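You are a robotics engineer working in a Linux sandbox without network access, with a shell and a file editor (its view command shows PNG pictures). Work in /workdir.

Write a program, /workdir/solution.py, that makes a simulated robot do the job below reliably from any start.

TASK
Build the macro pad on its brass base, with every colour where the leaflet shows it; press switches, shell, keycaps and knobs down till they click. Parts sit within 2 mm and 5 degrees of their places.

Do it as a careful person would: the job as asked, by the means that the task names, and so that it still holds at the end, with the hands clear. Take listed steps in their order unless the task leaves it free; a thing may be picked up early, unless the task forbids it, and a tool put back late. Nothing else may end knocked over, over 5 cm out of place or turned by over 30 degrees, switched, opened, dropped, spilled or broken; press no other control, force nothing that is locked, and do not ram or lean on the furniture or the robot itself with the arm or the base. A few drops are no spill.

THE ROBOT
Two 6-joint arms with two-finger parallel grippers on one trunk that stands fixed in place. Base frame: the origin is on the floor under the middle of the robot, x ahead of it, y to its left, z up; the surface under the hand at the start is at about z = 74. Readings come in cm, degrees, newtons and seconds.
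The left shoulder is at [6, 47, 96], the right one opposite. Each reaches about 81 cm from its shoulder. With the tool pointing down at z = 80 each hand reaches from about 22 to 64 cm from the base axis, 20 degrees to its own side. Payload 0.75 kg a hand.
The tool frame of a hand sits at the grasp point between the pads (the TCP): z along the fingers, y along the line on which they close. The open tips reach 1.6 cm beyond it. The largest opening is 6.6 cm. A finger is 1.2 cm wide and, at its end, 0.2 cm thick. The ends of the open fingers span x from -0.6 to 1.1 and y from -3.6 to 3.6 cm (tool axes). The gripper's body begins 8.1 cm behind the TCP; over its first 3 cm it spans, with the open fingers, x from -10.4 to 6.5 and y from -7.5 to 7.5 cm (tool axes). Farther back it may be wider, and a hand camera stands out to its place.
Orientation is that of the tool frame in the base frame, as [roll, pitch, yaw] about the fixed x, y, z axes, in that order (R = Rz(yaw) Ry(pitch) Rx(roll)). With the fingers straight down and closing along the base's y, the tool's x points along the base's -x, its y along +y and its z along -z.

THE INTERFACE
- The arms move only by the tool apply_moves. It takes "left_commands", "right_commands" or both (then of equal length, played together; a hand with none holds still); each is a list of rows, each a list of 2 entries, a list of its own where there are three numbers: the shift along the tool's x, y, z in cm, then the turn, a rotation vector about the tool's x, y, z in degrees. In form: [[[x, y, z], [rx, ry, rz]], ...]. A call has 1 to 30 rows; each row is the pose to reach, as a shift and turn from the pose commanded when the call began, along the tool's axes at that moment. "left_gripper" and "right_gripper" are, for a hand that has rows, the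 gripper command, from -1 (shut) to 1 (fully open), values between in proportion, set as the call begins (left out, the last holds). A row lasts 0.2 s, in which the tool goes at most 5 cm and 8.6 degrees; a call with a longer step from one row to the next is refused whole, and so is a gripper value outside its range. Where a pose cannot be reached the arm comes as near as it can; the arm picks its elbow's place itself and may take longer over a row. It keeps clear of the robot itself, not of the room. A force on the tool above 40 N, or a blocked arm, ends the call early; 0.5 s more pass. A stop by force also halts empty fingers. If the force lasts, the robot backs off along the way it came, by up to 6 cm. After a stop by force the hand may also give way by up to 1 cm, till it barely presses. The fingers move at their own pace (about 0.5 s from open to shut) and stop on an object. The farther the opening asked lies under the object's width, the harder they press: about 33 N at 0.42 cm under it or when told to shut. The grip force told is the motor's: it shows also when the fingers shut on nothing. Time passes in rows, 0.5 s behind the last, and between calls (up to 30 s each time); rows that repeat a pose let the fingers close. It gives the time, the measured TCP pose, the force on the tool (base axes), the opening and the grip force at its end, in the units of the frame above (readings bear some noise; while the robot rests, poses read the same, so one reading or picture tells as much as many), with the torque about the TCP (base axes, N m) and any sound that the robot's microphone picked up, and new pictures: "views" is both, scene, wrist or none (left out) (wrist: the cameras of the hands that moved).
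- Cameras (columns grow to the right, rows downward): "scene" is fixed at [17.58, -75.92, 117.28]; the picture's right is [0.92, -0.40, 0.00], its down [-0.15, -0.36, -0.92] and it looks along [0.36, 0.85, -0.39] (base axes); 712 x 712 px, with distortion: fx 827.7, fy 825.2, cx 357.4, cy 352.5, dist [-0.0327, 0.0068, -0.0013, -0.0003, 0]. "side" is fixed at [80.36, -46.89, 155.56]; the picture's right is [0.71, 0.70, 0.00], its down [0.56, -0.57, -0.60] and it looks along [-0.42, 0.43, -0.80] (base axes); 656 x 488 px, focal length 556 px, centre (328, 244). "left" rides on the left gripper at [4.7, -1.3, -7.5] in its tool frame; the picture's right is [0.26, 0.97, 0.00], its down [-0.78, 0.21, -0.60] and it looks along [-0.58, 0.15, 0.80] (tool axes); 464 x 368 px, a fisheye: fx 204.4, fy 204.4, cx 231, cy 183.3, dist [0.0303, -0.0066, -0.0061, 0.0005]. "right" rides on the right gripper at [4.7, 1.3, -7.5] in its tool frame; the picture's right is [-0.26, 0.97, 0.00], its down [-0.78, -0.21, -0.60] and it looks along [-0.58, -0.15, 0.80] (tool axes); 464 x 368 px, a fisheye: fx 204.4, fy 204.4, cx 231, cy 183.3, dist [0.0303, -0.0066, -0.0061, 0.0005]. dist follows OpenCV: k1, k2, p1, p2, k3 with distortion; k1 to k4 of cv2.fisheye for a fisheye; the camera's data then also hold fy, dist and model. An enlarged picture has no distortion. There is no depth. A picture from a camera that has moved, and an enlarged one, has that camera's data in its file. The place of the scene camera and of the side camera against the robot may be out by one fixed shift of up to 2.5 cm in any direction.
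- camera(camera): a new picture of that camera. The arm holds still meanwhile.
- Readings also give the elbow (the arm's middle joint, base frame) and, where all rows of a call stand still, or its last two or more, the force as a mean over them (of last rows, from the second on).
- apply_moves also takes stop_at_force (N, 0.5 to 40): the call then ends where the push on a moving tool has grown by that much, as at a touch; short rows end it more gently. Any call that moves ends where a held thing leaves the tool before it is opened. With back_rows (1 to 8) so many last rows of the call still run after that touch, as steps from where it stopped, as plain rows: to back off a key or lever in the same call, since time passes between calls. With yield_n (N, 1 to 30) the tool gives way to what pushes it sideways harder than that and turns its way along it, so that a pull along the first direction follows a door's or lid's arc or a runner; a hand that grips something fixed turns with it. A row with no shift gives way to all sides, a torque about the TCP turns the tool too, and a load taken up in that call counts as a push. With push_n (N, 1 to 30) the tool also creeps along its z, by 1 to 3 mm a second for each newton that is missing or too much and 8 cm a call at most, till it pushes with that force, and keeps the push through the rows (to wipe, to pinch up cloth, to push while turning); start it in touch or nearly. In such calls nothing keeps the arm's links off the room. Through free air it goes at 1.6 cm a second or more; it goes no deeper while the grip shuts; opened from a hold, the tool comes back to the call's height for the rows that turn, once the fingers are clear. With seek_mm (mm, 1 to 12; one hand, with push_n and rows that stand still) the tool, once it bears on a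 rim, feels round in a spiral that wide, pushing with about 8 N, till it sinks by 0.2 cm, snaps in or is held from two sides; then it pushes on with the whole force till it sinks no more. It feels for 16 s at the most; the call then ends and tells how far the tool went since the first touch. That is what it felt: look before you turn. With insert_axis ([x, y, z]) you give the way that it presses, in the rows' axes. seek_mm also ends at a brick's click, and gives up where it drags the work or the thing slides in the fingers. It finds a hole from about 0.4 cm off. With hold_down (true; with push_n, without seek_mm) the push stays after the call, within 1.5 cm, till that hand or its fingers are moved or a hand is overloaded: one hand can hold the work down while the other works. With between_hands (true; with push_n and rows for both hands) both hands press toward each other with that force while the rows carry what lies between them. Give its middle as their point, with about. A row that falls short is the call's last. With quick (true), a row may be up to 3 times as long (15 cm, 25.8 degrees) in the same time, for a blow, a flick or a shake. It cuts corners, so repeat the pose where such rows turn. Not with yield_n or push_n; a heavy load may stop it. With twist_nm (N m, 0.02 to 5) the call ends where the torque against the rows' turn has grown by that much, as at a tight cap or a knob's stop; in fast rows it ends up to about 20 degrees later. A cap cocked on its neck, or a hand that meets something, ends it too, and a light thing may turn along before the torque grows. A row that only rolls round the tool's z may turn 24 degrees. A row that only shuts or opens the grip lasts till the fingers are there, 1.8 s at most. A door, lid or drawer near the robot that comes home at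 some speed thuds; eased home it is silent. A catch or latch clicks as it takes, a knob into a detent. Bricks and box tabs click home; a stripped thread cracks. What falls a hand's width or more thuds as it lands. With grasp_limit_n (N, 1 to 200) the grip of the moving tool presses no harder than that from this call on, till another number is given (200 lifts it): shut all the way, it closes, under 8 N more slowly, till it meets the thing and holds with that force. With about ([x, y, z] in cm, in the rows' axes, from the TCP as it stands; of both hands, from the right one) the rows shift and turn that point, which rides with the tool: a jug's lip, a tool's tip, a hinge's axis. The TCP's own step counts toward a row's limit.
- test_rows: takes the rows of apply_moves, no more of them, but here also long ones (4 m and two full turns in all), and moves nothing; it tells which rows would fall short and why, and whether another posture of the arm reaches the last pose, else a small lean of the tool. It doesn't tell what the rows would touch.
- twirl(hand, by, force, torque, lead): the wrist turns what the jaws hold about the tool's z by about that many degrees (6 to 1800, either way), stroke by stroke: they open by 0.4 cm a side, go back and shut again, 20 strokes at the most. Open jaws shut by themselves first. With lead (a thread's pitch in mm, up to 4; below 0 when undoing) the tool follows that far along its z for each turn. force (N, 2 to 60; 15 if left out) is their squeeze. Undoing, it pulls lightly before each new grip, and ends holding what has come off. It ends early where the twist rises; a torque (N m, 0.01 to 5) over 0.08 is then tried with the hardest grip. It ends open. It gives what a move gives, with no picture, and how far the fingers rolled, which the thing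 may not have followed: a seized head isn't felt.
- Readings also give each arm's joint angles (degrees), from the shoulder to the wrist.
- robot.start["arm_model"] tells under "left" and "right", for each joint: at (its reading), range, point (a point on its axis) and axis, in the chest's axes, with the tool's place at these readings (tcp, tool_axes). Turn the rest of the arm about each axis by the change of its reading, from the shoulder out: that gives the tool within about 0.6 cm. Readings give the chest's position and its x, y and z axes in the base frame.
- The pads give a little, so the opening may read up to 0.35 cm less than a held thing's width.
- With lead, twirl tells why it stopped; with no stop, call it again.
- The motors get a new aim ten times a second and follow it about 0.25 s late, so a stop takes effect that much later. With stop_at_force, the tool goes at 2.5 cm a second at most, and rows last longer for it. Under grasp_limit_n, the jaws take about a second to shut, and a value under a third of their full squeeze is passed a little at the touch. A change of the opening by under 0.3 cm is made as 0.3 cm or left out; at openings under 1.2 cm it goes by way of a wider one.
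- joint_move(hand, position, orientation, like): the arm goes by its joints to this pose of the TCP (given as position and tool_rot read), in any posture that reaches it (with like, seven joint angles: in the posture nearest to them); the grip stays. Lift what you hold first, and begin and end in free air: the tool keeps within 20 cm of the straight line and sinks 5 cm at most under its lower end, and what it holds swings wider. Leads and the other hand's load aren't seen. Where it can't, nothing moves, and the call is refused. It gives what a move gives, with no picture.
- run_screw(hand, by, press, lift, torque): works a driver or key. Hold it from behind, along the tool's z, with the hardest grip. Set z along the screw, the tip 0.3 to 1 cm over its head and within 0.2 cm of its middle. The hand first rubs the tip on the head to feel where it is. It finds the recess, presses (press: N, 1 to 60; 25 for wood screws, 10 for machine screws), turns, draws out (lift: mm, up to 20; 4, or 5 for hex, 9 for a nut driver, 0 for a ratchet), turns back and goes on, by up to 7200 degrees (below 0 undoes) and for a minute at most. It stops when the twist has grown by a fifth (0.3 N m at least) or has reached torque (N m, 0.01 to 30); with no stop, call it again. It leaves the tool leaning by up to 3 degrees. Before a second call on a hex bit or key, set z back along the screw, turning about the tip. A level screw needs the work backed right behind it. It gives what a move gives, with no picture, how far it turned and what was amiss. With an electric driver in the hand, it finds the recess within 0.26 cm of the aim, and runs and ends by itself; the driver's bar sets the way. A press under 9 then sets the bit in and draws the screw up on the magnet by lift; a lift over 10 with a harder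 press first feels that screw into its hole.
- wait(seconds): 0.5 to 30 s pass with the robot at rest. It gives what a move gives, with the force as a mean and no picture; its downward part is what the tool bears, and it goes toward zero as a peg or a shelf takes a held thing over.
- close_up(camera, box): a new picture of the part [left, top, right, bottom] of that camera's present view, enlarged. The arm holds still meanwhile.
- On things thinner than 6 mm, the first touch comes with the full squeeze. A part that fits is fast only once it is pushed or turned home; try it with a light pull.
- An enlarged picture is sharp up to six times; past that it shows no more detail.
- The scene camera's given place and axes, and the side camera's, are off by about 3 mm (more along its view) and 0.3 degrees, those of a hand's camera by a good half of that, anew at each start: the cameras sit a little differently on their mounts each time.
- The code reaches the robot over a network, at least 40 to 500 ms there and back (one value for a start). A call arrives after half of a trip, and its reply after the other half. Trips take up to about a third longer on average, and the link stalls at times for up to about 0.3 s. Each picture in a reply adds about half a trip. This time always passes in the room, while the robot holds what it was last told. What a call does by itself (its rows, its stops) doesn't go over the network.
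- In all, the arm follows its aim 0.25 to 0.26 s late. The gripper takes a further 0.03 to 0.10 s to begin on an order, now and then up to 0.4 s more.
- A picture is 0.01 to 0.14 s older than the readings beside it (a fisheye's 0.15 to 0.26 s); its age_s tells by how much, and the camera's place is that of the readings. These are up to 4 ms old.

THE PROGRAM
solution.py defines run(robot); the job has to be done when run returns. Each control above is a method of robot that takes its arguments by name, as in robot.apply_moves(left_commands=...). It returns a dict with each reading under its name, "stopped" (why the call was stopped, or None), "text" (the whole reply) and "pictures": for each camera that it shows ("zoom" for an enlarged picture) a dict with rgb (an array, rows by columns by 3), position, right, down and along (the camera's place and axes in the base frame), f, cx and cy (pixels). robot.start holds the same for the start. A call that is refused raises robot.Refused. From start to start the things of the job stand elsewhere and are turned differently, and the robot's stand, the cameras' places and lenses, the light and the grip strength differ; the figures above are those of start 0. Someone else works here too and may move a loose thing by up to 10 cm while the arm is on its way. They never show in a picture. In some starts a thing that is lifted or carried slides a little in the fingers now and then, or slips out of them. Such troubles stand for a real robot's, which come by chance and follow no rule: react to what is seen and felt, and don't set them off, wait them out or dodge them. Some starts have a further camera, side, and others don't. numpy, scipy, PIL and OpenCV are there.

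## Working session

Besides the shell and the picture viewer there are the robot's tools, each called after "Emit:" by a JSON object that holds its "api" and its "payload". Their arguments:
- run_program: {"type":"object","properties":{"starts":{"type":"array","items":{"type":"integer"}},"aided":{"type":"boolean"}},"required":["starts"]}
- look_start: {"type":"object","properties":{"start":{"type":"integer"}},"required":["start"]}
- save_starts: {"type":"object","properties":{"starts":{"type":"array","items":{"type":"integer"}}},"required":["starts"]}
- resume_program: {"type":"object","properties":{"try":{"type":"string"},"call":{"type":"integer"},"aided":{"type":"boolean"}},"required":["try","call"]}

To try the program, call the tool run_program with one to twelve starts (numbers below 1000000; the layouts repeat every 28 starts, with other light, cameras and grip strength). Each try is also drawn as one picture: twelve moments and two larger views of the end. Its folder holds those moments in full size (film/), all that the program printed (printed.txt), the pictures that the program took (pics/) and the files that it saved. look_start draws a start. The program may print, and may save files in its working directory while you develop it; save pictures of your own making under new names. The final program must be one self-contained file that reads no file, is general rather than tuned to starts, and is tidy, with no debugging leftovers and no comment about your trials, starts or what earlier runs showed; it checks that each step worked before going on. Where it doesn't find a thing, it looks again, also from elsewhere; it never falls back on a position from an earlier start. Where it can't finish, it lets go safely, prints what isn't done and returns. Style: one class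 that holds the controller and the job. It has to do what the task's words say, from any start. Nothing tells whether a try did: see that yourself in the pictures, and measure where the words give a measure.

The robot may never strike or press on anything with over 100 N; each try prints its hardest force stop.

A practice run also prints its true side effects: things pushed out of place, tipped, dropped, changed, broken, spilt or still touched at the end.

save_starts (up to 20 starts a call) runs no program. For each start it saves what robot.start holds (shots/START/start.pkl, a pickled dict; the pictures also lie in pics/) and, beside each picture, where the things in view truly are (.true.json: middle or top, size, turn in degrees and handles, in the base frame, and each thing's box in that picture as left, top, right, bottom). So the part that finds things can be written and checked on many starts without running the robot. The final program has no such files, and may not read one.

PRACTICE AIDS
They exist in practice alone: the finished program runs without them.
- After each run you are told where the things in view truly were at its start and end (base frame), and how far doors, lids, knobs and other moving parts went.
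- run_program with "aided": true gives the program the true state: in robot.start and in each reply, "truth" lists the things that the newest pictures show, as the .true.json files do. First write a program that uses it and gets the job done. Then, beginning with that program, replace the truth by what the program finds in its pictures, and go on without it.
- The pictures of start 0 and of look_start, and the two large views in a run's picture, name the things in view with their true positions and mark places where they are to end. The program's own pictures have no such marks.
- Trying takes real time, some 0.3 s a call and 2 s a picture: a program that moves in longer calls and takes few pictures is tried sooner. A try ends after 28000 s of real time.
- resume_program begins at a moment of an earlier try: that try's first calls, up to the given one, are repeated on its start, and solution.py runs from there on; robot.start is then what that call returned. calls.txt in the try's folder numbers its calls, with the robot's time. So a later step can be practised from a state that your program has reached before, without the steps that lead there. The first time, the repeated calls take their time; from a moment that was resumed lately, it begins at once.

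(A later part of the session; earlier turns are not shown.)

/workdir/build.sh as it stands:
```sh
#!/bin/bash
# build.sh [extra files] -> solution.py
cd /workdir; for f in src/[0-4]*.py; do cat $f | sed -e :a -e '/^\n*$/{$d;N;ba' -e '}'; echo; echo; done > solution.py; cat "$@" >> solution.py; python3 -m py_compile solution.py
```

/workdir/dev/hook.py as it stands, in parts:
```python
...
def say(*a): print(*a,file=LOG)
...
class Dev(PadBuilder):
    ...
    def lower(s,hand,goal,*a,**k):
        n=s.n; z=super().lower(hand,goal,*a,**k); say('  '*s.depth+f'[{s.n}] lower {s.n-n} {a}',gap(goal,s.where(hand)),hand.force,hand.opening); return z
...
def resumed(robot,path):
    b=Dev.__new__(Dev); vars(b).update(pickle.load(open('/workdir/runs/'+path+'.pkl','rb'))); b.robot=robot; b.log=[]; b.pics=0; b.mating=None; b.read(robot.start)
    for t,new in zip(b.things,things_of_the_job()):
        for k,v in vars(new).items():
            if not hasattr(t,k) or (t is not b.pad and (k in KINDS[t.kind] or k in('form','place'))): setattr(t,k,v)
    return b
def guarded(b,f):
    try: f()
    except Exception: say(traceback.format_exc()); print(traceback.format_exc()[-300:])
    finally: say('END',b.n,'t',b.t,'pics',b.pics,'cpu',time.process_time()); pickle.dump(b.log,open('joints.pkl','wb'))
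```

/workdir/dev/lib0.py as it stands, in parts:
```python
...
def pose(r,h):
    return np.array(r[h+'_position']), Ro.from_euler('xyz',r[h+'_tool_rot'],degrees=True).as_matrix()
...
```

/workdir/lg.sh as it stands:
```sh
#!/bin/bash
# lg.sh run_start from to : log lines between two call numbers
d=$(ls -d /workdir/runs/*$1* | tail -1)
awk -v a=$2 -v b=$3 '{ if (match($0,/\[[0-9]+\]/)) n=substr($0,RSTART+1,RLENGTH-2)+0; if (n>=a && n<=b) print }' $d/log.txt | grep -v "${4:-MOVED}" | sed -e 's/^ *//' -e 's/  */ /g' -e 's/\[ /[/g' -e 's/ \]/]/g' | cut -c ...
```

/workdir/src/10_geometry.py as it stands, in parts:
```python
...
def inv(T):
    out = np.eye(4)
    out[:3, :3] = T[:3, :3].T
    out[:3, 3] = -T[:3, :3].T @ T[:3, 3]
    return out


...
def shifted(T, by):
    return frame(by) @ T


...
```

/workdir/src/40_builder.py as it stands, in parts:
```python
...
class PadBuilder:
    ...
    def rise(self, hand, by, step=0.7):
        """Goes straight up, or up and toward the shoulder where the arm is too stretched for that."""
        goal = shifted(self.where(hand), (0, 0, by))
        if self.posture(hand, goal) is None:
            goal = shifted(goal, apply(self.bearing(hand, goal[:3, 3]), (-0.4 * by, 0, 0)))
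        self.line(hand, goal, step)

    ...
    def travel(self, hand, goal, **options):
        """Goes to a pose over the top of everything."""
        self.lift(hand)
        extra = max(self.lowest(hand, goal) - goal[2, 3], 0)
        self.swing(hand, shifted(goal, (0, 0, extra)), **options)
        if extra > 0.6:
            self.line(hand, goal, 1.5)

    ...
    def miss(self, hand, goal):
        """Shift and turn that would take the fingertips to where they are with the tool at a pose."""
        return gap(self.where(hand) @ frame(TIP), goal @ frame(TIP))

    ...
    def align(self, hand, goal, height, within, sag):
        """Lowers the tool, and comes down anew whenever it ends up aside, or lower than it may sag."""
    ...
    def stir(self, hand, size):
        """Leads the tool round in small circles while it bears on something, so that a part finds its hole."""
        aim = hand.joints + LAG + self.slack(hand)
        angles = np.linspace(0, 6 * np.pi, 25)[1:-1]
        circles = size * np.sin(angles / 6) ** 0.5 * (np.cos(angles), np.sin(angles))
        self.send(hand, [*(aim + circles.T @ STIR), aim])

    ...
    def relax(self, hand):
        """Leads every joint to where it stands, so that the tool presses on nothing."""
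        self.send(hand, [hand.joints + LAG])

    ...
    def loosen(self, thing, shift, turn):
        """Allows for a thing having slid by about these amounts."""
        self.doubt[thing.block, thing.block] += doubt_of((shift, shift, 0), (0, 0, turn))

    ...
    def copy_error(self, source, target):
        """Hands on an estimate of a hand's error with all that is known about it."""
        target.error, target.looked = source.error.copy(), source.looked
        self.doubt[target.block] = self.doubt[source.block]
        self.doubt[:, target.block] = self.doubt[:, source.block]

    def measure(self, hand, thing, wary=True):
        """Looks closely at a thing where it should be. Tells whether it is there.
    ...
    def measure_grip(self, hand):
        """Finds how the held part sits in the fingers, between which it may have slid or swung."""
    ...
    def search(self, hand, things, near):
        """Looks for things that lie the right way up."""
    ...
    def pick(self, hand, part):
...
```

View /workdir/tmp/a.png

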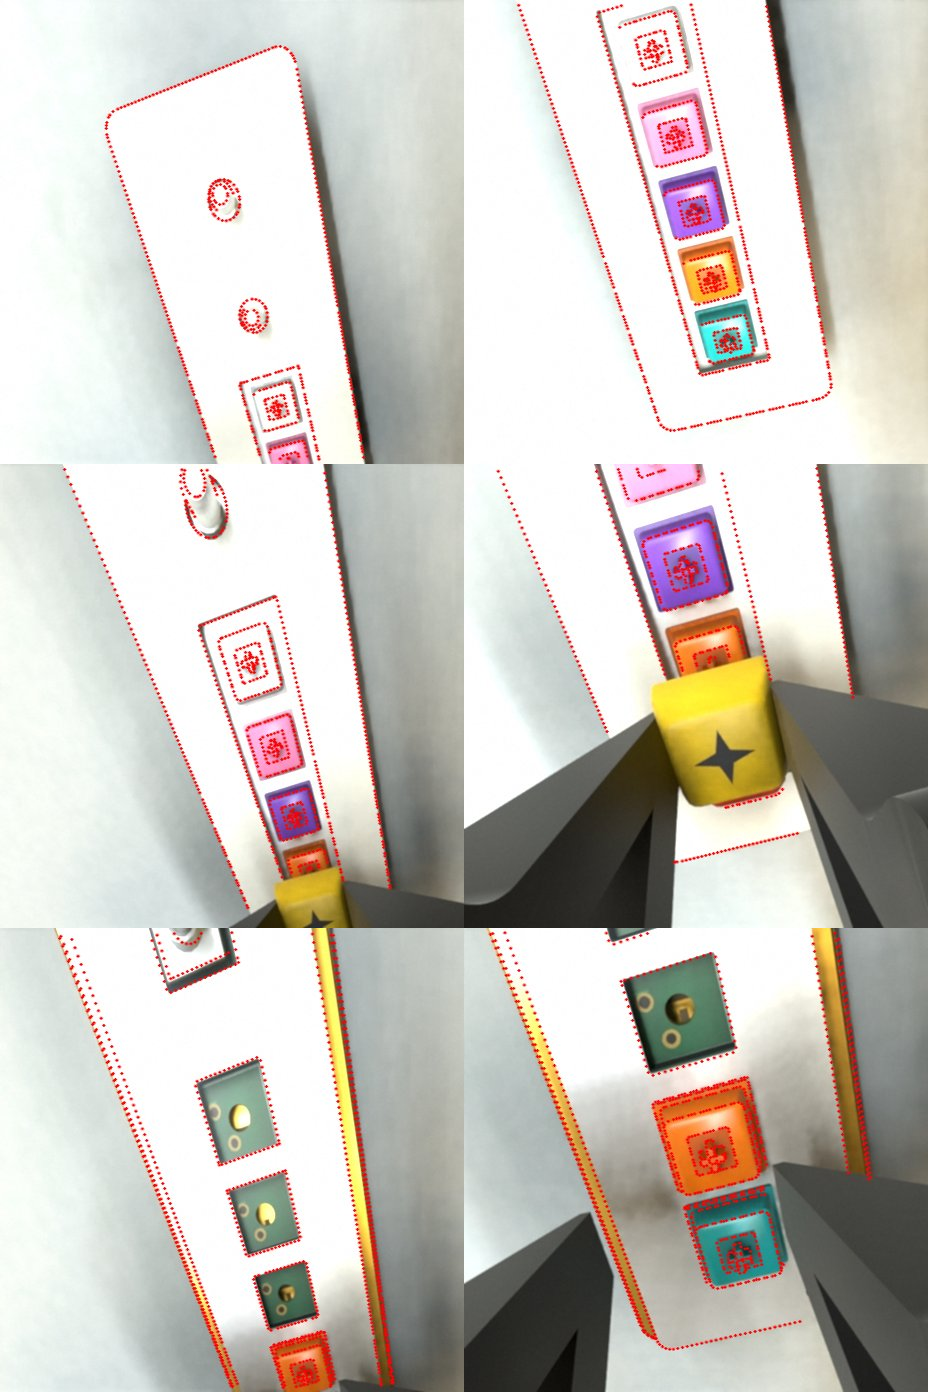

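```bash
cd /workdir; cat dev/rf.py; cat > tmp/mg.py <<'E'
import re,glob,sys,collections,numpy as np
D=collections.defaultdict(list)
for f in sorted(sum([glob.glob(f'/workdir/runs/{r}_*/log.txt') for r in sys.argv[1:]],[])):
    best={}
    for l in open(f):
        m=re.search(r'\[(\d+)\] v(\d+) (\w+) (\w+) ([a-z ]+) \[.*\] (\d\.\d\d) e(-?\d+)',l)
        if m:
            k=(m[1],m[3],m[4],m[5]); best[k]=max(best.get(k,(0,)),(float(m[6]),f.split('/')[-2][-3:]+':'+m[2]+m[4][:2]))
    for (n,ctx,col,kind),v in best.items(): D[kind,ctx].append(v)
for k in sorted(D):
    v=sorted(D[k]); s=np.array([x[0] for x in v])
    if k[1] in('confirm','examine'):
        print(k,len(v),'hist',dict(zip(*[x.tolist() for x in np.unique((s*20).astype(int)*5,return_counts=True)])))
    else:
        v=[x for x in v if x[0]>0]
        print(k,len(v),'p5/50',np.percentile(s,[5,50]).round(2),' '.join(f'{a:.2f}@{b}' for a,b in v[:5]))
E
python3 tmp/mg.py 043 050 051
```

```text
exec(open('/workdir/dev/v.py').read())
import re
_P={}
def picfiles(run):
    if run not in _P:
        fs=[f for f in sorted(glob.glob(run+'/pics/*.png'),key=lambda f:int(os.path.basename(f).split('_')[0])) if not os.path.basename(f).startswith('000')]
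        m=re.findall(r'END .* pics (\d+)',open(run+'/log.txt').read())
        _P[run]=fs[-int(m[0]):] if m else fs
    return _P[run]
def TH(): return {t.name:t for t in things_of_the_job()}
THINGS=TH()
def shot(run,n):
    run=run if '/' in run else glob.glob(f'/workdir/runs/{run}*')[0]
    d=SimpleNamespace(**pickle.load(open(f'{run}/f{n:03d}.pkl','rb')))
    d.views=[SimpleNamespace(**v,rgb=np.ascontiguousarray(cv2.imread(picfiles(run)[v['index']-1])[...,::-1]),slopes=None) for v in d.views]
    d.thing=THINGS[d.name]; d.form=d.form or d.thing.form
    forms=[finger_shape(max(d.opening-.1,0))]
    if d.held and d.ctx!='measure_grip': forms.append(THINGS[d.held].form)
    d.others=list(zip(forms,d.others)); d.n=n
    return d
def shots(run,pred):
    run=run if '/' in run else glob.glob(f'/workdir/runs/{run}*')[0]
    for f in sorted(glob.glob(run+'/f???.pkl')):
        d=pickle.load(open(f,'rb'))
        if pred(d): yield shot(run,int(f[-7:-4]))
def p6(T): return np.r_[T[:3,3],turn_of(T@frame(turn=(0,0,-yaw_of(T))))[:2],yaw_of(T)]
('base', 'confirm') 258 hist {5: 77, 10: 62, 15: 58, 20: 13, 55: 2, 60: 8, 65: 7, 70: 26, 75: 5}
('base', 'measure') 2106 p5/50 [0.49 0.65] 0.07@236:290br 0.09@236:284br 0.09@236:296br 0.46@265:489br 0.46@265:492br
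('board', 'confirm') 36 hist {70: 3, 75: 26, 80: 7}
('board', 'measure') 108 p5/50 [0.73 0.78] 0.71@268:34gr 0.73@231:39gr 0.73@236:34gr 0.73@244:34gr 0.73@260:36gr
('board', 'measure_grip') 110 p5/50 [0.71 0.76] 0.65@265:77gr 0.67@260:37gr 0.67@262:35gr 0.68@236:35gr 0.70@270:55gr
('case tray', 'confirm') 64 hist {20: 1, 30: 2, 40: 2, 60: 2, 65: 5, 70: 20, 75: 22, 80: 8, 85: 2}
('case tray', 'measure') 122 p5/50 [0.67 0.73] 0.63@244:45bl 0.65@265:483bl 0.66@231:50bl 0.66@260:46bl 0.66@260:49bl
('key tray', 'confirm') 60 hist {70: 1, 80: 2, 85: 35, 90: 22}
('key tray', 'measure') 106 p5/50 [0.75 0.81] 0.68@263:79bl 0.74@261:275bl 0.74@274:277bl 0.75@257:274bl 0.75@269:71bl
('keycap', 'confirm') 332 hist {25: 1, 40: 4, 45: 2, 50: 2, 55: 13, 60: 47, 65: 5, 70: 5, 75: 81, 80: 101, 85: 71}
('keycap', 'examine') 36 hist {25: 2, 30: 1, 35: 1, 40: 3, 45: 10, 50: 5, 65: 2, 70: 2, 80: 6, 85: 4}
('keycap', 'measure') 521 p5/50 [0.63 0.82] 0.01@256:185gr 0.01@274:195ye 0.04@273:209gr 0.53@270:265gr 0.56@231:238gr
('keycap', 'measure_grip') 537 p5/50 [0.74 0.79] 0.70@225:256gr 0.70@249:224gr 0.71@253:249gr 0.71@263:236gr 0.72@257:178re
('knob', 'confirm') 203 hist {15: 18, 20: 39, 25: 5, 30: 2, 50: 2, 55: 21, 60: 47, 65: 41, 70: 24, 75: 4}
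('knob', 'measure') 198 p5/50 [0.55 0.62] 0.52@260:327si 0.53@247:224go 0.54@224:247si 0.54@260:328si 0.54@262:268si
('knob', 'measure_grip') 215 p5/50 [0.52 0.59] 0.47@247:244si 0.48@231:266si 0.48@247:240si 0.49@231:270si 0.50@224:250si
('plate', 'confirm') 71 hist {65: 1, 70: 16, 75: 31, 80: 23}
('plate', 'measure') 114 p5/50 [0.69 0.8 ] 0.64@247:53si 0.68@236:45si 0.68@236:53si 0.68@236:57si 0.69@236:46si
('plate', 'measure_grip') 116 p5/50 [0.68 0.77] 0.66@236:56si 0.67@236:49si 0.67@236:53si 0.67@236:61si 0.68@236:47si
('shell', 'confirm') 174 hist {20: 5, 25: 7, 30: 44, 35: 32, 40: 11, 45: 4, 75: 3, 80: 3, 85: 21, 90: 44}
('shell', 'measure') 107 p5/50 [0.76 0.85] 0.04@236:172cr 0.29@244:153cr 0.74@236:159cr 0.74@236:186cr 0.75@244:168cr
('shell', 'measure_grip') 111 p5/50 [0.7  0.75] 0.69@255:147cr 0.70@225:186cr 0.70@252:168cr 0.70@260:221cr 0.70@262:181cr
('switch', 'confirm') 338 hist {5: 9, 10: 6, 15: 12, 20: 2, 30: 3, 35: 2, 40: 2, 50: 20, 55: 53, 60: 145, 65: 83, 70: 1}
('switch', 'examine') 34 hist {5: 1, 15: 3, 20: 1, 25: 2, 30: 5, 35: 3, 40: 1, 45: 2, 50: 2, 55: 8, 60: 5, 65: 1}
('switch', 'measure') 579 p5/50 [0.48 0.59] 0.24@251:184wh 0.30@251:117te 0.32@251:181wh 0.39@251:191wh 0.40@231:122pu
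('switch', 'measure_grip') 790 p5/50 [0.37 0.46] 0.18@251:126te 0.23@236:117or 0.30@262:99pu 0.31@251:193wh 0.31@251:199wh
```

```bash
cd /workdir; for s in 273 274 270; do echo == $s; grep -h "> seize right.*switch" runs/051_start$s/log.txt | sed -e 's/  */ /g' | cut -c1-100; done; ./lg.sh 051_start270 0 3000 | grep -B9 STOPPED | cut -c1-150; ./lg.sh 051_start273 0 3000 | grep -B7 TROUBLE | cut -c1-150
```

```text
== 273
 [211] > seize right teal switch hold [0. 0. 0.38 0. 0. 0. ] cost -0.24
 [261] > seize right orange switch hold [ 0. 0. 0.38 0. 0. 90. ] cost -0.09
 [332] > seize right purple switch hold [0. 0. 0.38 0. 0. 0. ] cost -0.25
 [391] > seize right pink switch hold [0. 0. 0.38 0. 0. 0. ] cost -0.25
 [450] > seize right white switch hold [0. 0. 0.38 0. 0. 0. ] cost -0.24
== 274
 [233] > seize right teal switch hold [ 0. 0. 0.38 0. 0. 90. ] cost -0.10
 [330] > seize right orange switch hold [0. 0. 0.38 0. 0. 0. ] cost -0.24
 [389] > seize right purple switch hold [0. 0. 0.38 0. 0. 0. ] cost -0.24
 [454] > seize right pink switch hold [0. 0. 0.38 0. 0. 0. ] cost -0.25
 [521] > seize right white switch hold [0. 0. 0.38 0. 0. 0. ] cost -0.25
== 270
 [247] > seize right teal switch hold [0. 0. 0.38 0. 0. 0. ] cost -0.24
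 [341] > seize right orange switch hold [0. 0. 0.38 0. 0. 0. ] cost -0.24
 [398] > seize right purple switch hold [0. 0. 0.38 0. 0. 0. ] cost -0.24
 [455] > seize right pink switch hold [0. 0. 0.38 0. 0. 0. ] cost -0.24
 [485] > seize right pink switch hold [0. 0. 0.38 0. 0. 0. ] cost -0.25
 [544] > seize right white switch hold [0. 0. 0.38 0. 0. 0. ] cost -0.25
[459] v164 measure pink switch [52.47 -21.47 75.09 -0.71 -0.36 -88.59] d [-0.03 -0.27 -0.23 -0.97 -1.19 -0.64] 0.62 e169 0.1s 
[459] v165 measure pink switch [52.48 -21.47 75.09 -0.83 -0.6 -88.67] d [0. -0. -0. -0.12 -0.24 -0.08] 0.63 e169 0.3s 
err [0.06 0.31 0.27 -0.42] tilt 0.4/0 hand [0.14 0.56 -0.32 -2.08 -0.36 1.57]
[463] lower 4 (np.float64(1.7400000000000002), 0.2) [-0.04 0.11 1.74 -0.42 0.7 0.18] [-0.5 0.2 1.6] 2.81
[464] v166 measure pink switch [52.44 -21.37 75.13 -0.04 0.05 -88.52] d [-0.02 0.02 -0.04 0.33 -0.1 -0.1] 0.58 e175 0.1s 
err [0.05 0.32 0.27 -0.45] tilt 0.3/0 hand [0.15 0.55 -0.29 -2.14 -0.23 1.62]
[469] lower 5 (0, 0.08) [0.04 -0. -0.21 -0.6 1.07 -0.04] [3.1 1.6 0.8] 2.81
[475] lower 5 (0, 0.08) [-0.03 0.07 -0.23 -1. 1.45 -0.26] [-3.5 -1.1 -0.3] 2.81
[480] lower 4 (0, 0.08) [0.05 0.05 0.03 -1.02 1.76 -0.06] [-4.5 -1.8 0.3] 2.81
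STOPPED 481 stopped in row 1 (right hand): the force on the tool passed its limit at 40 N (the readings are from after the stop); the commanded pose i
== assemble grey keycap: call 780 t 1119
[780] > assemble grey keycap
[780] > lies_ready right grey keycap
[780] > ready_pad right
[780] > seize right grey keycap hold [0. 0. 0.42 0. 0. 0.] cost -0.18
[784] v208 measure grey keycap [51.62 -31.39 74.06 -4.97 -0.26 -90.33] d [0.3 0.02 -0.02 -0.02 -0.69 -0.8] 0.03 e-44 0.2s NO
[784] v209 measure grey keycap [51.63 -31.07 73.97 13.77 -0.86 -90.92] d [0.01 0.32 -0.09 18.75 -0.56 -0.61] 0.04 e-42 0.5s NO
[784] TROUBLE in seize: the grey keycap isn't where it was 
```

```bash
cd /workdir; ./lg.sh 051_start262 0 3000 | awk '/== assemble pink/{p=1} /== assemble white/{p=0} p' | grep -v "^err\|> \(lies\|ready\|assemble\)" | sed -n 8,75p | cut -c1-135
```

```text
grip 1.36 [-3.4 -1.2 1.]
[411] v120 measure_grip pink switch [56.29 -27.55 76.81 1.01 3.36 -91.83] d [0.08 0.07 -0.01 1.25 3.16 -0.43] 0.39 e72 0.2s 
[411] > insert right pink switch
[413] v121 measure_grip pink switch [28.34 -1.71 79.43 -1.49 1.52 -90.38] d [-0.03 -0.02 -0.03 -1.79 1.59 0.8] 0.33 e40 0.2s 
[413] v122 measure_grip pink switch [28.33 -1.73 79.43 -2.15 1.8 -89.95] d [-0.03 -0.04 -0.02 -2.45 1.88 1.22] 0.33 e41 0.5s 
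[415] v123 measure brass base [28.27 -2.42 73.93 0.11 -0.55 -91.42] d [0.08 -0.11 -0.07 0.1 -0.6 -0.09] 0.62 e674 0.2s 
[415] v124 measure brass base [28.28 -2.42 73.91 0.24 -0.95 -91.4] d [0.01 0. -0.01 0.14 -0.4 0.03] 0.62 e672 1.4s 
[420] lower 5 (1.7000000000000002, 0.12) [-0.07 -0.05 1.59 -0.93 0.48 -0.09] [-1.5 -3.6 -0.3] 1.36
[421] v125 measure_grip pink switch [28.13 -1.84 77.25 0.27 0.18 -91.69] d [0.01 0.02 0.01 1.19 -0.34 -0.19] 0.36 e53 0.2s 
[421] v126 measure_grip pink switch [28.13 -1.84 77.25 0.23 0.22 -91.69] d [0.01 0.02 0.01 1.15 -0.3 -0.19] 0.36 e53 0.5s 
[423] v127 measure brass base [28.15 -2.37 74.01 0.26 0.02 -91.16] d [-0.06 0.04 0.02 0.25 -0.02 0.25] 0.55 e596 0.4s 
[426] lower 3 (0.9, 0.04) [0.02 0. 0.96 0.19 -0.06 0.05] [-0.4 -0.5 -0.3] 1.36
[432] lower 6 (0.15, 0.2, 0.5, 0.16) [0.13 0.02 0.54 0.18 -0.06 -0.15] [-0.7 -2.4 7.] 1.36
[432] > stir right
[434] v128 measure_grip pink switch [28.42 -1.68 76.2 0.46 -0.73 -91.4] d [0. -0.01 0.02 0.27 -0.41 0.01] 0.40 e76 0.2s 
[436] v129 measure brass base [28.18 -2.4 74.02 -0.05 0.23 -91.41] d [-0.02 0.02 0.03 -0.06 0.19 -0.05] 0.64 e718 0.2s 
[438] lower 2 (0.15, 0.2, 0.5, 0.16) [0.18 0.04 0.53 0.49 -0.7 0.01] [-0.4 0. 8.7] 1.35
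[438] > stir right
[440] v130 measure_grip pink switch [28.52 -1.6 76.19 0.5 -0.81 -91.37] d [0. -0. -0. -0.31 -0.05 0.04] 0.40 e76 0.1s 
[442] v131 measure brass base [28.2 -2.39 73.99 0.02 0.31 -91.41] d [0.02 0.01 -0. 0. 0.26 0.] 0.63 e692 0.2s 
[444] lower 2 (0.15, 0.2, 0.5, 0.16) [0.2 0.04 0.52 0.4 -0.58 0.03] [0.5 -1.5 10.5] 1.36
[444] TROUBLE in insert: the pink switch doesn't slide into its place 
[444] > recover
== assemble pink switch: call 446 t 652
[446] > insert right pink switch
[448] v132 measure_grip pink switch [28.23 -1.98 79.25 -1.51 0.33 -91.13] d [-0.01 -0.01 -0.03 -1.19 0.47 0.31] 0.35 e49 0.2s 
[448] v133 measure_grip pink switch [28.22 -1.99 79.25 -2.23 0.49 -90.97] d [-0.02 -0.02 -0.02 -1.9 0.64 0.47] 0.35 e49 0.5s 
[450] v134 measure brass base [28.21 -2.43 73.98 0.12 -0.48 -91.44] d [-0. -0.04 -0.01 0.11 -0.53 -0.04] 0.59 e640 0.4s 
[450] v135 measure brass base [28.23 -2.44 73.97 0.2 -1.13 -91.45] d [0.02 -0. -0. 0.08 -0.64 -0.01] 0.61 e666 1.2s 
[455] lower 5 (1.7000000000000002, 0.12) [-0.04 0.01 1.63 -1.51 0.67 0.01] [-0.5 0.2 -0.3] 1.35
[456] v136 measure_grip pink switch [28.13 -1.81 77.31 -0.01 0.15 -91.69] d [0.01 0.02 0.02 1.48 -0.57 -0.27] 0.35 e52 0.2s 
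[456] v137 measure_grip pink switch [28.13 -1.81 77.31 0.02 0.11 -91.73] d [0.01 0.02 0.02 1.51 -0.61 -0.31] 0.35 e52 0.5s 
[458] v138 measure brass base [28.16 -2.42 73.99 0.11 -0.36 -91.29] d [-0.03 -0. -0.01 0.09 -0.4 0.14] 0.55 e599 0.4s 
[464] lower 6 (0.9, 0.04) [0.01 -0.03 0.87 -0.18 0.26 -0.04] [-1.1 -2.2 0.3] 1.35
[470] lower 6 (0.15, 0.2, 0.5, 0.16) [0.11 0.03 0.53 -0.08 -0.14 -0.04] [-1.1 0. 7.6] 1.35
[470] > stir right
[472] v139 measure_grip pink switch [28.37 -1.7 76.2 0.28 -0.62 -91.41] d [0. -0.01 0.02 0.15 -0.31 0.01] 0.40 e74 0.3s 
[474] v140 measure brass base [28.2 -2.34 74.03 0.01 0.47 -91.35] d [0.03 0.08 0.04 -0. 0.43 0.03] 0.62 e684 0.2s 
[476] lower 2 (0.15, 0.2, 0.5, 0.16) [0.15 -0. 0.52 0.39 -0.53 0.12] [0.3 -0.7 8.5] 1.36
[476] > stir right
[478] v141 measure_grip pink switch [28.48 -1.59 76.16 0.68 -0.65 -91.21] d [0. -0. 0. -0.03 -0.16 -0.08] 0.40 e74 0.2s 
[480] v142 measure brass base [28.2 -2.36 73.98 0.05 0.52 -91.33] d [-0.01 -0.02 -0.02 0.03 0.47 0.01] 0.62 e662 0.2s 
[482] lower 2 (0.15, 0.2, 0.5, 0.16) [0.24 0.09 0.51 0.66 -0.55 0.22] [-0.8 -0.9 12.8] 1.35
[482] TROUBLE in insert: the pink switch doesn't slide into its place 
[482] > recover
[484] > put_down right
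[489] lower 4 (0.8, 0.05) [0.03 0.04 0.79 -0.03 0.24 -0.03] [0.8 -1. 0.3] 1.36
[492] lower 3 (0, 0.2) [0.01 -0.05 0.03 -0.22 0.54 -0.03] [-1.8 -0.9 2.2] 1.36
[492] > let_go right
== assemble pink switch: call 495 t 730
[495] > track_down right pink switch [56.29 -27.57 75.38]
[495] > look_out right [56.29 -27.57 74.]
[498] > look_out right [56.42 -27.7 74.]
[501] v143 examine pink switch [56.2 -27.51 75.48 -0.16 -0.98 -92.24] d [0. -0. 0. 0.03 -0.1 -0.01] 0.59 e129 0.1s 
[501] > seize right pink switch hold [0. 0. 0.38 0. 0. 0.] cost -0.23
[504] v144 measure pink switch [56.34 -27.69 75.36 -0.14 -0.71 -92.2] d [0.14 -0.18 -0.12 0.02 0.27 0.04] 0.59 e154 0.1s 
[504] v145 measure pink switch [56.34 -27.69 75.35 -0.2 -0.65 -92.13] d [0. 0. -0.01 -0.06 0.06 0.07] 0.59 e163 0.4s 
[508] lower 4 (np.float64(1.7400000000000002), 0.2) [-0.02 -0.04 1.58 -0.16 -0.18 0.21] [-0.1 -0.4 0.2] 2.81
[509] v146 measure pink switch [56.34 -27.66 75.4 -0.21 -0.9 -92.14] d [0.01 0.02 -0.05 0.14 0.04 0.08] 0.55 e170 0.1s 
[514] lower 5 (0, 0.08) [-0.01 -0.02 -0.19 -0.08 -0.07 0.04] [-3.4 -1.1 1.4] 2.81
[519] lower 4 (0, 0.08) [0. -0.08 -0.12 -0.07 0.12 0.14] [-2.4 -0.5 0.1] 2.81
grip 1.44 [0.4 -0.2 1.3]
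[522] v147 measure_grip pink switch [56.26 -27.62 77.18 0.25 2.68 -92.14] d [-0.01 0.05 -0.01 0.4 2.67 0.06] 0.42 e91 0.1s 
[522] > insert right pink switch
[524] v148 measure_grip pink switch [28.38 -1.68 79.49 0.18 0.87 -90.96] d [-0.02 0.01 -0.02 -0.36 0.85 0.38] 0.37 e65 0.2s 
[524] v149 measure_grip pink switch [28.38 -1.68 79.49 0.18 0.92 -90.93] d [-0.02 0.01 -0.02 -0.36 0.9 0.41] 0.37 e65 0.5s 
[526] v150 measure brass base [28.21 -2.42 73.98 0.12 0.28 -91.47] d [-0.01 -0.06 -0.02 0.1 0.23 -0.13] 0.65 e744 0.1s 
[526] v151 measure brass base [28.21 -2.42 73.98 0.18 0.45 -91.47] d [-0. 0. -0. 0.06 0.17 0.] 0.65 e750 1.3s 
```

```bash
cd /workdir; cat tmp/j2.py | head -20; python3 -W ignore tmp/j2.py 051_start262 1 424 445 | cut -c1-170; python3 -W ignore tmp/j2.py 051_start262 1 462 472 | cut -c1-170
```

```text
exec(open('/workdir/dev/rf.py').read())
run=sorted(glob.glob(f'/workdir/runs/*{sys.argv[1]}*'))[-1]; h=int(sys.argv[2]); a,b=map(int,sys.argv[3:5])
J=pickle.load(open(run+'/joints.pkl','rb'))
for k in range(0,len(J)-1):
    n=J[k][0]
    if a<=n<=b:
        q,f,T,C0=J[k][2][h]; C=J[k+1][2][h][3]
        print(n,J[k][1][:5],'p',T[:3,3].round(1),'q',q.round(),'cmd-meas',gap(T,C).round(1),f.round())
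424 apply p [28.2 -1.2 78.9] q [ 67.  42.  79.  -8.  57. -18.] cmd-meas [ 0.2  0.4  0.7  0.7 -0.4  0.1] [-0. -1.  1.]
425 apply p [28.2 -1.1 78.6] q [ 67.  42.  79.  -8.  57. -18.] cmd-meas [ 0.2  0.4  0.6  0.8 -0.4 -0. ] [-1. -0.  1.]
426 apply p [28.2 -1.2 78.6] q [ 67.  42.  79.  -9.  57. -18.] cmd-meas [ 0.2  0.5  1.   1.1 -0.5 -0.1] [-0. -0. -0.]
427 apply p [28.2 -1.2 78.6] q [ 67.  42.  79.  -9.  57. -18.] cmd-meas [ 0.2  0.5  0.7  1.  -0.5 -0.1] [-0.  0.  1.]
428 apply p [28.2 -1.3 78.5] q [ 67.  43.  79.  -9.  57. -18.] cmd-meas [ 0.1  0.5  0.7  0.9 -0.4  0. ] [-2. -2.  1.]
429 apply p [28.3 -1.2 78.4] q [ 67.  43.  79.  -9.  57. -18.] cmd-meas [ 0.1  0.4  0.6  0.7 -0.4 -0. ] [-0. -1.  1.]
430 apply p [28.2 -1.3 78.2] q [ 67.  43.  79.  -9.  57. -18.] cmd-meas [ 0.1  0.4  0.6  0.6 -0.4 -0. ] [-1. -2.  2.]
431 apply p [28.3 -1.2 78.2] q [ 67.  43.  79.  -9.  56. -18.] cmd-meas [ 0.1  0.4  0.5  0.6 -0.3 -0. ] [-0. -1.  6.]
432 apply p [28.3 -1.2 78.2] q [ 67.  43.  79.  -9.  56. -18.] cmd-meas [ 0.1  0.3  0.3  0.4 -0.2  0.1] [-1. -2.  7.]
433 apply p [28.4 -1.1 78.2] q [ 67.  43.  79.  -9.  56. -18.] cmd-meas [-0.   0.2  0.3  0.4  0.1 -0. ] [-1. -2.  3.]
437 apply p [28.4 -1.1 78.2] q [ 67.  43.  79.  -9.  56. -18.] cmd-meas [-0.1  0.1  0.2 -0.   0.2 -0. ] [0. 0. 6.]
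438 apply p [28.3 -1.1 78.2] q [ 67.  43.  79.  -9.  56. -18.] cmd-meas [-0.1  0.1  0.   0.   0.3 -0. ] [-0.  0.  9.]
439 apply p [28.5 -1.  78.2] q [ 67.  43.  79.  -9.  56. -18.] cmd-meas [-0.2 -0.  -0.  -0.3  0.4 -0. ] [1. 1. 8.]
443 apply p [28.4 -1.1 78.2] q [ 67.  43.  79.  -8.  56. -18.] cmd-meas [-0.1 -0.  -0.1 -0.3  0.4 -0.2] [ 1. -1.  8.]
444 apply p [28.4 -1.1 78.2] q [ 67.  43.  79.  -8.  56. -18.] cmd-meas [-0.1 -0.  -0.3 -0.4  0.4 -0. ] [ 0. -2. 10.]
445 apply p [28.4 -1.1 78.2] q [ 67.  43.  79.  -8.  56. -18.] cmd-meas [ 0.3  0.5  1.2  1.3 -0.6 -0.1] [1. 3. 4.]
462 apply p [28.  -1.3 78.6] q [ 67.  43.  78.  -8.  58. -18.] cmd-meas [ 0.3  0.5  1.   1.3 -0.6 -0.1] [-2. -3.  1.]
463 apply p [28.2 -1.2 78.6] q [ 67.  43.  78.  -8.  58. -18.] cmd-meas [ 0.2  0.4  1.   0.9 -0.5  0. ] [1. 2. 0.]
464 apply p [28.1 -1.3 78.5] q [ 67.  43.  78.  -8.  58. -18.] cmd-meas [ 0.2  0.5  1.1  1.2 -0.7  0. ] [-1. -2.  0.]
465 apply p [28.2 -1.3 78.5] q [ 67.  43.  78.  -9.  58. -18.] cmd-meas [ 0.1  0.4  0.7  0.9 -0.3  0.1] [ 0. -0.  1.]
466 apply p [28.2 -1.3 78.4] q [ 67.  43.  78.  -9.  58. -18.] cmd-meas [ 0.1  0.4  0.6  0.8 -0.3 -0.2] [ 0. -0.  1.]
467 apply p [28.2 -1.3 78.3] q [ 67.  43.  78.  -9.  58. -18.] cmd-meas [ 0.1  0.4  0.6  0.7 -0.3  0.2] [-2. -3.  1.]
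468 apply p [28.2 -1.3 78.2] q [ 67.  43.  79.  -9.  58. -18.] cmd-meas [ 0.1  0.4  0.5  0.6 -0.2 -0. ] [-2. -2.  5.]
469 apply p [28.2 -1.2 78.2] q [ 67.  43.  78.  -9.  57. -18.] cmd-meas [ 0.1  0.3  0.4  0.5 -0.2  0.1] [-1.  0.  7.]
470 apply p [28.2 -1.2 78.2] q [ 67.  43.  78.  -9.  57. -18.] cmd-meas [ 0.   0.3  0.2  0.3 -0.1 -0. ] [-1.  0.  8.]
471 apply p [28.3 -1.2 78.2] q [ 67.  43.  78.  -9.  57. -18.] cmd-meas [-0.   0.2  0.2  0.1  0.1 -0. ] [1. 2. 8.]
```

```bash
cd /workdir; cat tmp/in2.py; python3 -W ignore tmp/in2.py 051 switch | cut -c1-170 | tail -40
```

```text
# in2.py RUN kind : heights, overreach, tilt of the held part in the room at each grip look
import glob,re,sys,pickle,numpy as np
exec(open('/workdir/dev/rf.py').read()); TIP=np.array([.385,0,1.52]); kind=sys.argv[2]
for run in sorted(glob.glob(f'/workdir/runs/{sys.argv[1]}*')):
    cur=None; out=[]; rows=[]
    for l in open(run+'/log.txt'):
        m=re.search(r'\[(\d+)\] > insert (\w+) (\w+ \w+)',l)
        if m:
            cur=m.group(3) if kind in m.group(3) else None; g0=None
            if cur: out=[f'{run[-3:]} {m.group(1):>4} {cur[:6]:6}']; rows.append(out)
        if cur is None: continue
        m=re.search(r' v(\d+) measure_grip',l)
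        if m:
            d=pickle.load(open(f'{run}/f{int(m.group(1)):03d}.pkl','rb')); g=inv(d['others'][0])@d['found'].pose; tips=apply(inv(g),TIP)[2]; sc=d['found'].score
        m=re.search(r'lower \d+ \(0\.\d+, 0.2, 0.5, 0.\d+\) \[([^\]]*)\] \[([^\]]*)\]',l)
        if m:
            v=[float(x) for x in m.group(1).split()]; f=[float(x) for x in m.group(2).split()]
            ch='' if g0 is None else ' turned '+' '.join(f'{x:.0f}' for x in turn_of(g@inv(g0)))
            out.append(f'{ch} |or {KINDS[kind]["tips"]-tips:.2f} s{sc:.2f} xy {v[0]:.2f} {v[1]:.2f} h{v[2]:.2f} F{f[2]:.0f}'); g0=g
        if 'SITS' in l: out.append(' '+l.split()[1]+(' tilt '+l.split()[-1] if 'False' in l else '')); cur=None
        if 'TROUBLE' in l: out.append(' !'+l.split(': ',1)[1].strip()[-12:]); cur=None
    for o in rows:
        if len(o)>3 or 'True' not in o[-1] or len(sys.argv)>3: print(''.join(o))
262  342 purple !as it should
262  345 purple |or -0.04 s0.36 xy 0.10 -0.03 h0.66 F5 turned -1 -0 -0 |or -0.04 s0.36 xy 0.20 -0.05 h0.54 F7 turned 0 -0 -0 |or -0.04 s0.39 xy -0.01 0.05 h0.15 F6 True
262  411 pink s |or -0.11 s0.36 xy 0.13 0.02 h0.54 F7 turned 0 -0 0 |or -0.09 s0.40 xy 0.18 0.04 h0.53 F9 turned 0 0 -0 |or -0.09 s0.40 xy 0.20 0.04 h0.52 F10 !to its pla
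262  446 pink s |or -0.10 s0.35 xy 0.11 0.03 h0.53 F8 turned 0 -0 -0 |or -0.08 s0.40 xy 0.15 -0.00 h0.52 F8 turned 0 0 0 |or -0.08 s0.40 xy 0.24 0.09 h0.51 F13 !to its pl
263  358 purple |or -0.12 s0.40 xy 0.12 0.10 h0.56 F5 turned 1 -3 0 |or -0.09 s0.39 xy 0.22 0.08 h0.58 F7 turned 1 -0 0 |or -0.08 s0.41 xy -0.04 0.01 h0.18 F9 True
265  419 purple |or 0.20 s0.39 xy 0.05 -0.05 h0.50 F5 turned 2 1 1 |or 0.45 s0.45 xy 0.07 -0.05 h0.74 F6 turned 1 -1 0 |or 0.21 s0.45 xy 0.05 -0.01 h0.52 F10 !to its plac
265  455 purple |or 0.20 s0.43 xy 0.02 0.06 h0.57 F7 turned -0 0 0 |or 0.21 s0.43 xy 0.11 0.03 h0.51 F11 turned -1 2 -0 |or 0.47 s0.45 xy 0.18 0.01 h0.71 F4 !to its place
265  532 purple |or -0.00 s0.43 xy 0.01 -0.02 h0.61 F7 turned -0 -1 0 |or 0.03 s0.45 xy 0.12 -0.03 h0.23 F4 True
265  591 pink s |or -0.07 s0.44 xy -0.03 0.04 h0.57 F8 turned 0 1 -0 |or -0.08 s0.47 xy 0.14 0.13 h0.13 F4 True
266  332 orange |or 0.15 s0.48 xy 0.02 0.05 h0.59 F6 turned 0 -0 0 |or 0.14 s0.49 xy 0.08 0.05 h0.27 F7 True
267  465 pink s |or 0.08 s0.45 xy 0.04 0.02 h0.77 F1 turned 0 0 -0 |or 0.09 s0.49 xy -0.01 0.03 h0.17 F0 True
268  386 purple |or 0.16 s0.44 xy 0.12 0.11 h0.58 F7 turned -0 -0 -0 |or 0.18 s0.48 xy 0.21 0.14 h0.60 F9 turned 0 -0 0 |or 0.19 s0.48 xy 0.23 0.12 h0.60 F12 !to its plac
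269  274 teal s |or -0.02 s0.42 xy 0.00 0.03 h0.46 F10 turned 0 0 -0 |or -0.00 s0.43 xy 0.06 0.18 h0.15 F3 True
269  335 orange |or 0.04 s0.41 xy 0.09 0.06 h0.80 F1 turned -0 -3 -0 |or 0.04 s0.43 xy 0.13 -0.08 h0.63 F9 turned -0 0 -0 |or 0.05 s0.42 xy 0.10 0.01 h0.60 F7 !to its pla
269  369 orange |or 0.05 s0.41 xy 0.01 -0.02 h0.52 F5 turned 0 -0 -0 |or 0.09 s0.43 xy 0.01 0.11 h0.22 F7 True
269  496 pink s |or 0.05 s0.39 xy 0.03 0.05 h0.91 F2 turned 0 -0 0 |or 0.07 s0.42 xy 0.15 -0.10 h0.56 F8 turned 0 1 0 |or 0.07 s0.39 xy 0.12 -0.07 h0.53 F7 !to its place
269  603 white  |or -0.00 s0.33 xy 0.04 0.05 h0.69 F2 turned 0 -4 0 |or -0.08 s0.37 xy 0.15 -0.00 h0.48 F7 turned 1 -1 -0 |or -0.00 s0.42 xy -0.05 0.05 h0.22 F2 True
270  414 purple |or -0.09 s0.46 xy 0.07 -0.00 h0.50 F4 turned 0 0 0 |or -0.11 s0.52 xy 0.12 0.09 h0.11 F3 True
270  561 white  |or 0.02 s0.46 xy 0.08 -0.10 h0.51 F9 turned -0 0 -0 |or 0.04 s0.52 xy 0.08 0.03 h0.11 F5 True
271  270 teal s |or -0.01 s0.47 xy 0.02 0.05 h0.47 F6 turned 0 -0 -0 |or 0.01 s0.51 xy 0.13 0.12 h0.10 F5 True
271  328 orange |or -0.07 s0.49 xy 0.03 -0.01 h0.48 F6 turned 0 0 0 |or -0.09 s0.52 xy 0.08 0.11 h0.12 F7 True
271  391 purple |or -0.07 s0.46 xy 0.12 -0.05 h0.51 F8 turned 1 1 -0 |or -0.04 s0.46 xy 0.00 0.12 h0.12 F5 True
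271  452 pink s |or 0.00 s0.46 xy 0.04 0.00 h0.51 F10 turned 0 1 -0 |or 0.01 s0.51 xy 0.08 0.12 h0.15 F5 True
271  508 white  |or -0.09 s0.44 xy 0.01 0.08 h0.49 F9 turned -0 -0 -0 |or -0.08 s0.51 xy 0.05 0.14 h0.16 F2 True
272  439 purple |or 0.09 s0.44 xy 0.07 0.04 h0.46 F6 turned -0 -0 -0 |or 0.13 s0.56 xy -0.02 0.11 h0.25 F7 True
273  279 orange |or 0.04 s0.52 xy 0.12 0.09 h0.54 F10 turned 1 2 -0 |or 0.09 s0.51 xy 0.20 0.06 h0.53 F7 turned 0 -0 0 |or 0.11 s0.52 xy -0.02 -0.05 h0.13 F4 True
274  470 pink s |or 0.07 s0.43 xy -0.02 0.01 h0.40 F4 turned 0 -0 -0 |or 0.08 s0.49 xy 0.02 0.04 h0.15 F2 True
```

```bash
cd /workdir; cat > tmp/fo.py <<'E'
import glob,re,sys,numpy as np
np.set_printoptions(precision=2,suppress=True)
kind=sys.argv[1]; A=[]; S=[]
for run in sorted(sum([glob.glob(f'/workdir/runs/{r}_*') for r in sys.argv[2:]],[])):
    cur=None; out=[]; a=[]
    for l in open(run+'/log.txt'):
        m=re.search(r'\[(\d+)\] > insert (\w+) (\w+ \w+)',l)
        if m: cur=m.group(3) if kind in m.group(3) else None; n=0
        if cur is None: continue
        m=re.search(r'lower \d+ \(0\.\d+, 0.2, 0.5, 0.\d+\) \[([^\]]*)\] \[([^\]]*)\]',l)
        if m:
            v=[float(x) for x in m.group(1).split()]; n+=1
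            if n==1: first=v
        if 'let_go' in l or 'bear' in l: out.append(f'{v[0]*100:3.0f},{v[1]*100:3.0f}'+'*'*(n-1)+' '*(3-n)); a.append(v[:2]); cur=None; S.append(n)
        elif 'TROUBLE' in l: out.append('   !!!   '); cur=None; S.append(4)
    print(run[-3:],'|'.join(out)); A.append(np.array(a))
B=np.vstack(A); print('mean',B.mean(0),'sd',B.std(0),'within',np.vstack([a-a.mean(0) for a in A if len(a)]).std(0)*(5/4)**.5,np.bincount(S))
E
python3 -W ignore tmp/fo.py switch 050 051;  python3 -W ignore tmp/fo.py keycap 050 051 | tail -1; python3 -W ignore tmp/fo.py knob 050 051 | tail -1
```

```text
236   8,  6* |  1,  4  | 13,  6  |  4,  5  |  7, -8  
251   8, 11* |  8,  8* |  4, -3* |  9,  7* |   !!!   |  5, -1  
252  14,  6  | -1, -7  | 16,  2* |  9,  2  |  3, -5  
253   5, 12  | 10,  9* |  0,  1  |  4,  5  | 10,  4  
254   6,  3  |  5,  0* | -4,  8  |  1,  5  | -2,  2  
255   6,  7  |-11, -1  |  2, 15  | -9, 10  | -4, 11* 
256  -3, 10  | -6, -2  |-10,  2  | -5, -7  | -6,  1  
257  -3,  6  |  5,  9  |  1,  1  | -1, 10  |  4,  6  
258  -2,  7  | -2, -3  |  3, -2  |  0, -1  |  2, -3  
259   2, -2  |  4,  2  | 10, 11* | -2,  6  | 11,  7* 
260   5,  7* | -4,  9**|  3, 10  | -0, 11**|   !!!   |   !!!   | -6,  3**
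261  -1,  9  |   !!!   |  1,  6  | 14, 13* |  7, 11  | 12, 11* 
262  -3,  9  | -7,  7  |   !!!   | -1,  5**|   !!!   |   !!!   | -1,  2  | -2,  3  
263  -3,  5  |  5,  8  | -4,  1**| -0,  6  | -1,  9  
265  11,  1  |  9,  3  |   !!!   |   !!!   | 12, -3* | 14, 13* |  5,  1  
266   5,  5  |  8,  5* | -2,  4  |  5, -1  |  1,  2  
267   5,  3  |  5,  2  |  1,  7  | -1,  3* |  1, -2  
268  -7,  5  |-10,  6  |   !!!   | -4,  2  | -7,  9  | -6,  7  
269   6, 18* |   !!!   |  1, 11* | -7, 10  |   !!!   |  2, 12  | -5,  5**
270   7,  4  |  5,  1  | 12,  9* |  6,  6  |  8,  3* 
271  13, 12* |  8, 11* |  0, 12* |  8, 12* |  5, 14* 
272  -4,  9  |  1,  8  | -2, 11* | -4,  5  | -4,  4  
273   0,  1  | -2, -5**| -8, -3  | -3,  1  | -3, -1  
274  -8, -4  | -7,  0  | -2,  6  |  2,  4* | -2,  6  
mean [0.02 0.05] sd [0.06 0.05] within [0.04 0.04] [ 0 84 29  7 12]
mean [0.03 0.07] sd [0.05 0.05] within [0.04 0.04] [  0 104  11   2   6]
274   9,  5  |  8,  3  Traceback (most recent call last):
  File "/workdir/tmp/fo.py", line 17, in <module>
    B=np.vstack(A); print('mean',B.mean(0),'sd',B.std(0),'within',np.vstack([a-a.mean(0) for a in A if len(a)]).std(0)*(5/4)**.5,np.bincount(S))
    return _nx.concatenate(arrs, 0, dtype=dtype, casting=casting)
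           ~~~~~~~~~~~~~~~^^^^^^^^^^^^^^^^^^^^^^^^^^^^^^^^^^^^^^^
ValueError: all the input array dimensions except for the concatenation axis must match exactly, but along dimension 1, the array at index 0 has size 2 and the array at index 14 has size 0
```

```bash
cd /workdir; grep "== assemble pink" runs/051_start262/log.txt | head -1;  grep "== assemble orange" runs/051_start271/log.txt | head -1; cat > tmp/e5.py <<'E'
def run(robot):
    b=resumed(robot,'051_start262/state_395')
    def f():
        global STIR
        hand,part=b.right,b.parts[0]
        b.pick(hand,part); off=np.zeros(3)
        def goal(h=0.): return shifted(b.pad.pose@part.place@inv(hand.grip),off+(0,0,h))
        b.copy_error(b.at_pad,hand); b.travel(hand,goal(3.1))
        res={}
        for ang in range(0,360,45):
            for name,w,bd in (('A',.45,1.2),('B',.7,1.2),('C',.9,1.3),('D',.7,.9)):
                STIR=np.array([[w,0,0,0,0,0],[0,0,0,0,bd,0]]); off=0.22*np.array([np.cos(np.radians(ang)),np.sin(np.radians(ang)),0])
                b.loosen(b.pad,.25,1.2); b.measure(hand,b.pad,wary=False); p0=b.pad.pose[:2,3].copy()
                b.lower(hand,goal(),1.7,.12); b.measure_grip(hand); b.measure(hand,b.pad,wary=False)
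                b.align(hand,goal(),.9,.04,.25); out=''
                for size in (0,1,1.5):
                    if size: b.stir(hand,size)
                    h=b.lower(hand,goal(),.25,.2,.5,.16); d=-b.miss(hand,goal())[:2]+off[:2]
                    out+=f' {d[0]*100:.0f},{d[1]*100:.0f}'
                    if h<.38: break
                k={0:0,1:1,1.5:2}[size] if h<.38 else 3
                b.relax(hand); b.rise(hand,2.6,.5); b.loosen(b.pad,.25,1.2); b.measure(hand,b.pad,wary=False)
                res.setdefault(name,[]).append(f'{k}[{out} m{np.linalg.norm(b.pad.pose[:2,3]-p0)*100:.0f}]')
                say('RES',name,ang,res[name][-1])
        for k,v in res.items(): print(k,*v)
    guarded(b,f)
E
./build.sh dev/hook.py tmp/e5.py; ls runs/051_start262/state_*
```

```text
== assemble pink switch: call 395 t 572
== assemble orange switch: call 314 t 436
runs/051_start262/state_1012.pkl
runs/051_start262/state_1036.pkl
runs/051_start262/state_1041.pkl
runs/051_start262/state_126.pkl
runs/051_start262/state_206.pkl
runs/051_start262/state_266.pkl
runs/051_start262/state_326.pkl
runs/051_start262/state_34.pkl
runs/051_start262/state_345.pkl
runs/051_start262/state_395.pkl
runs/051_start262/state_446.pkl
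runs/051_start262/state_495.pkl
runs/051_start262/state_560.pkl
runs/051_start262/state_617.pkl
runs/051_start262/state_677.pkl
runs/051_start262/state_738.pkl
runs/051_start262/state_781.pkl
runs/051_start262/state_824.pkl
runs/051_start262/state_869.pkl
runs/051_start262/state_915.pkl
runs/051_start262/state_963.pkl
```

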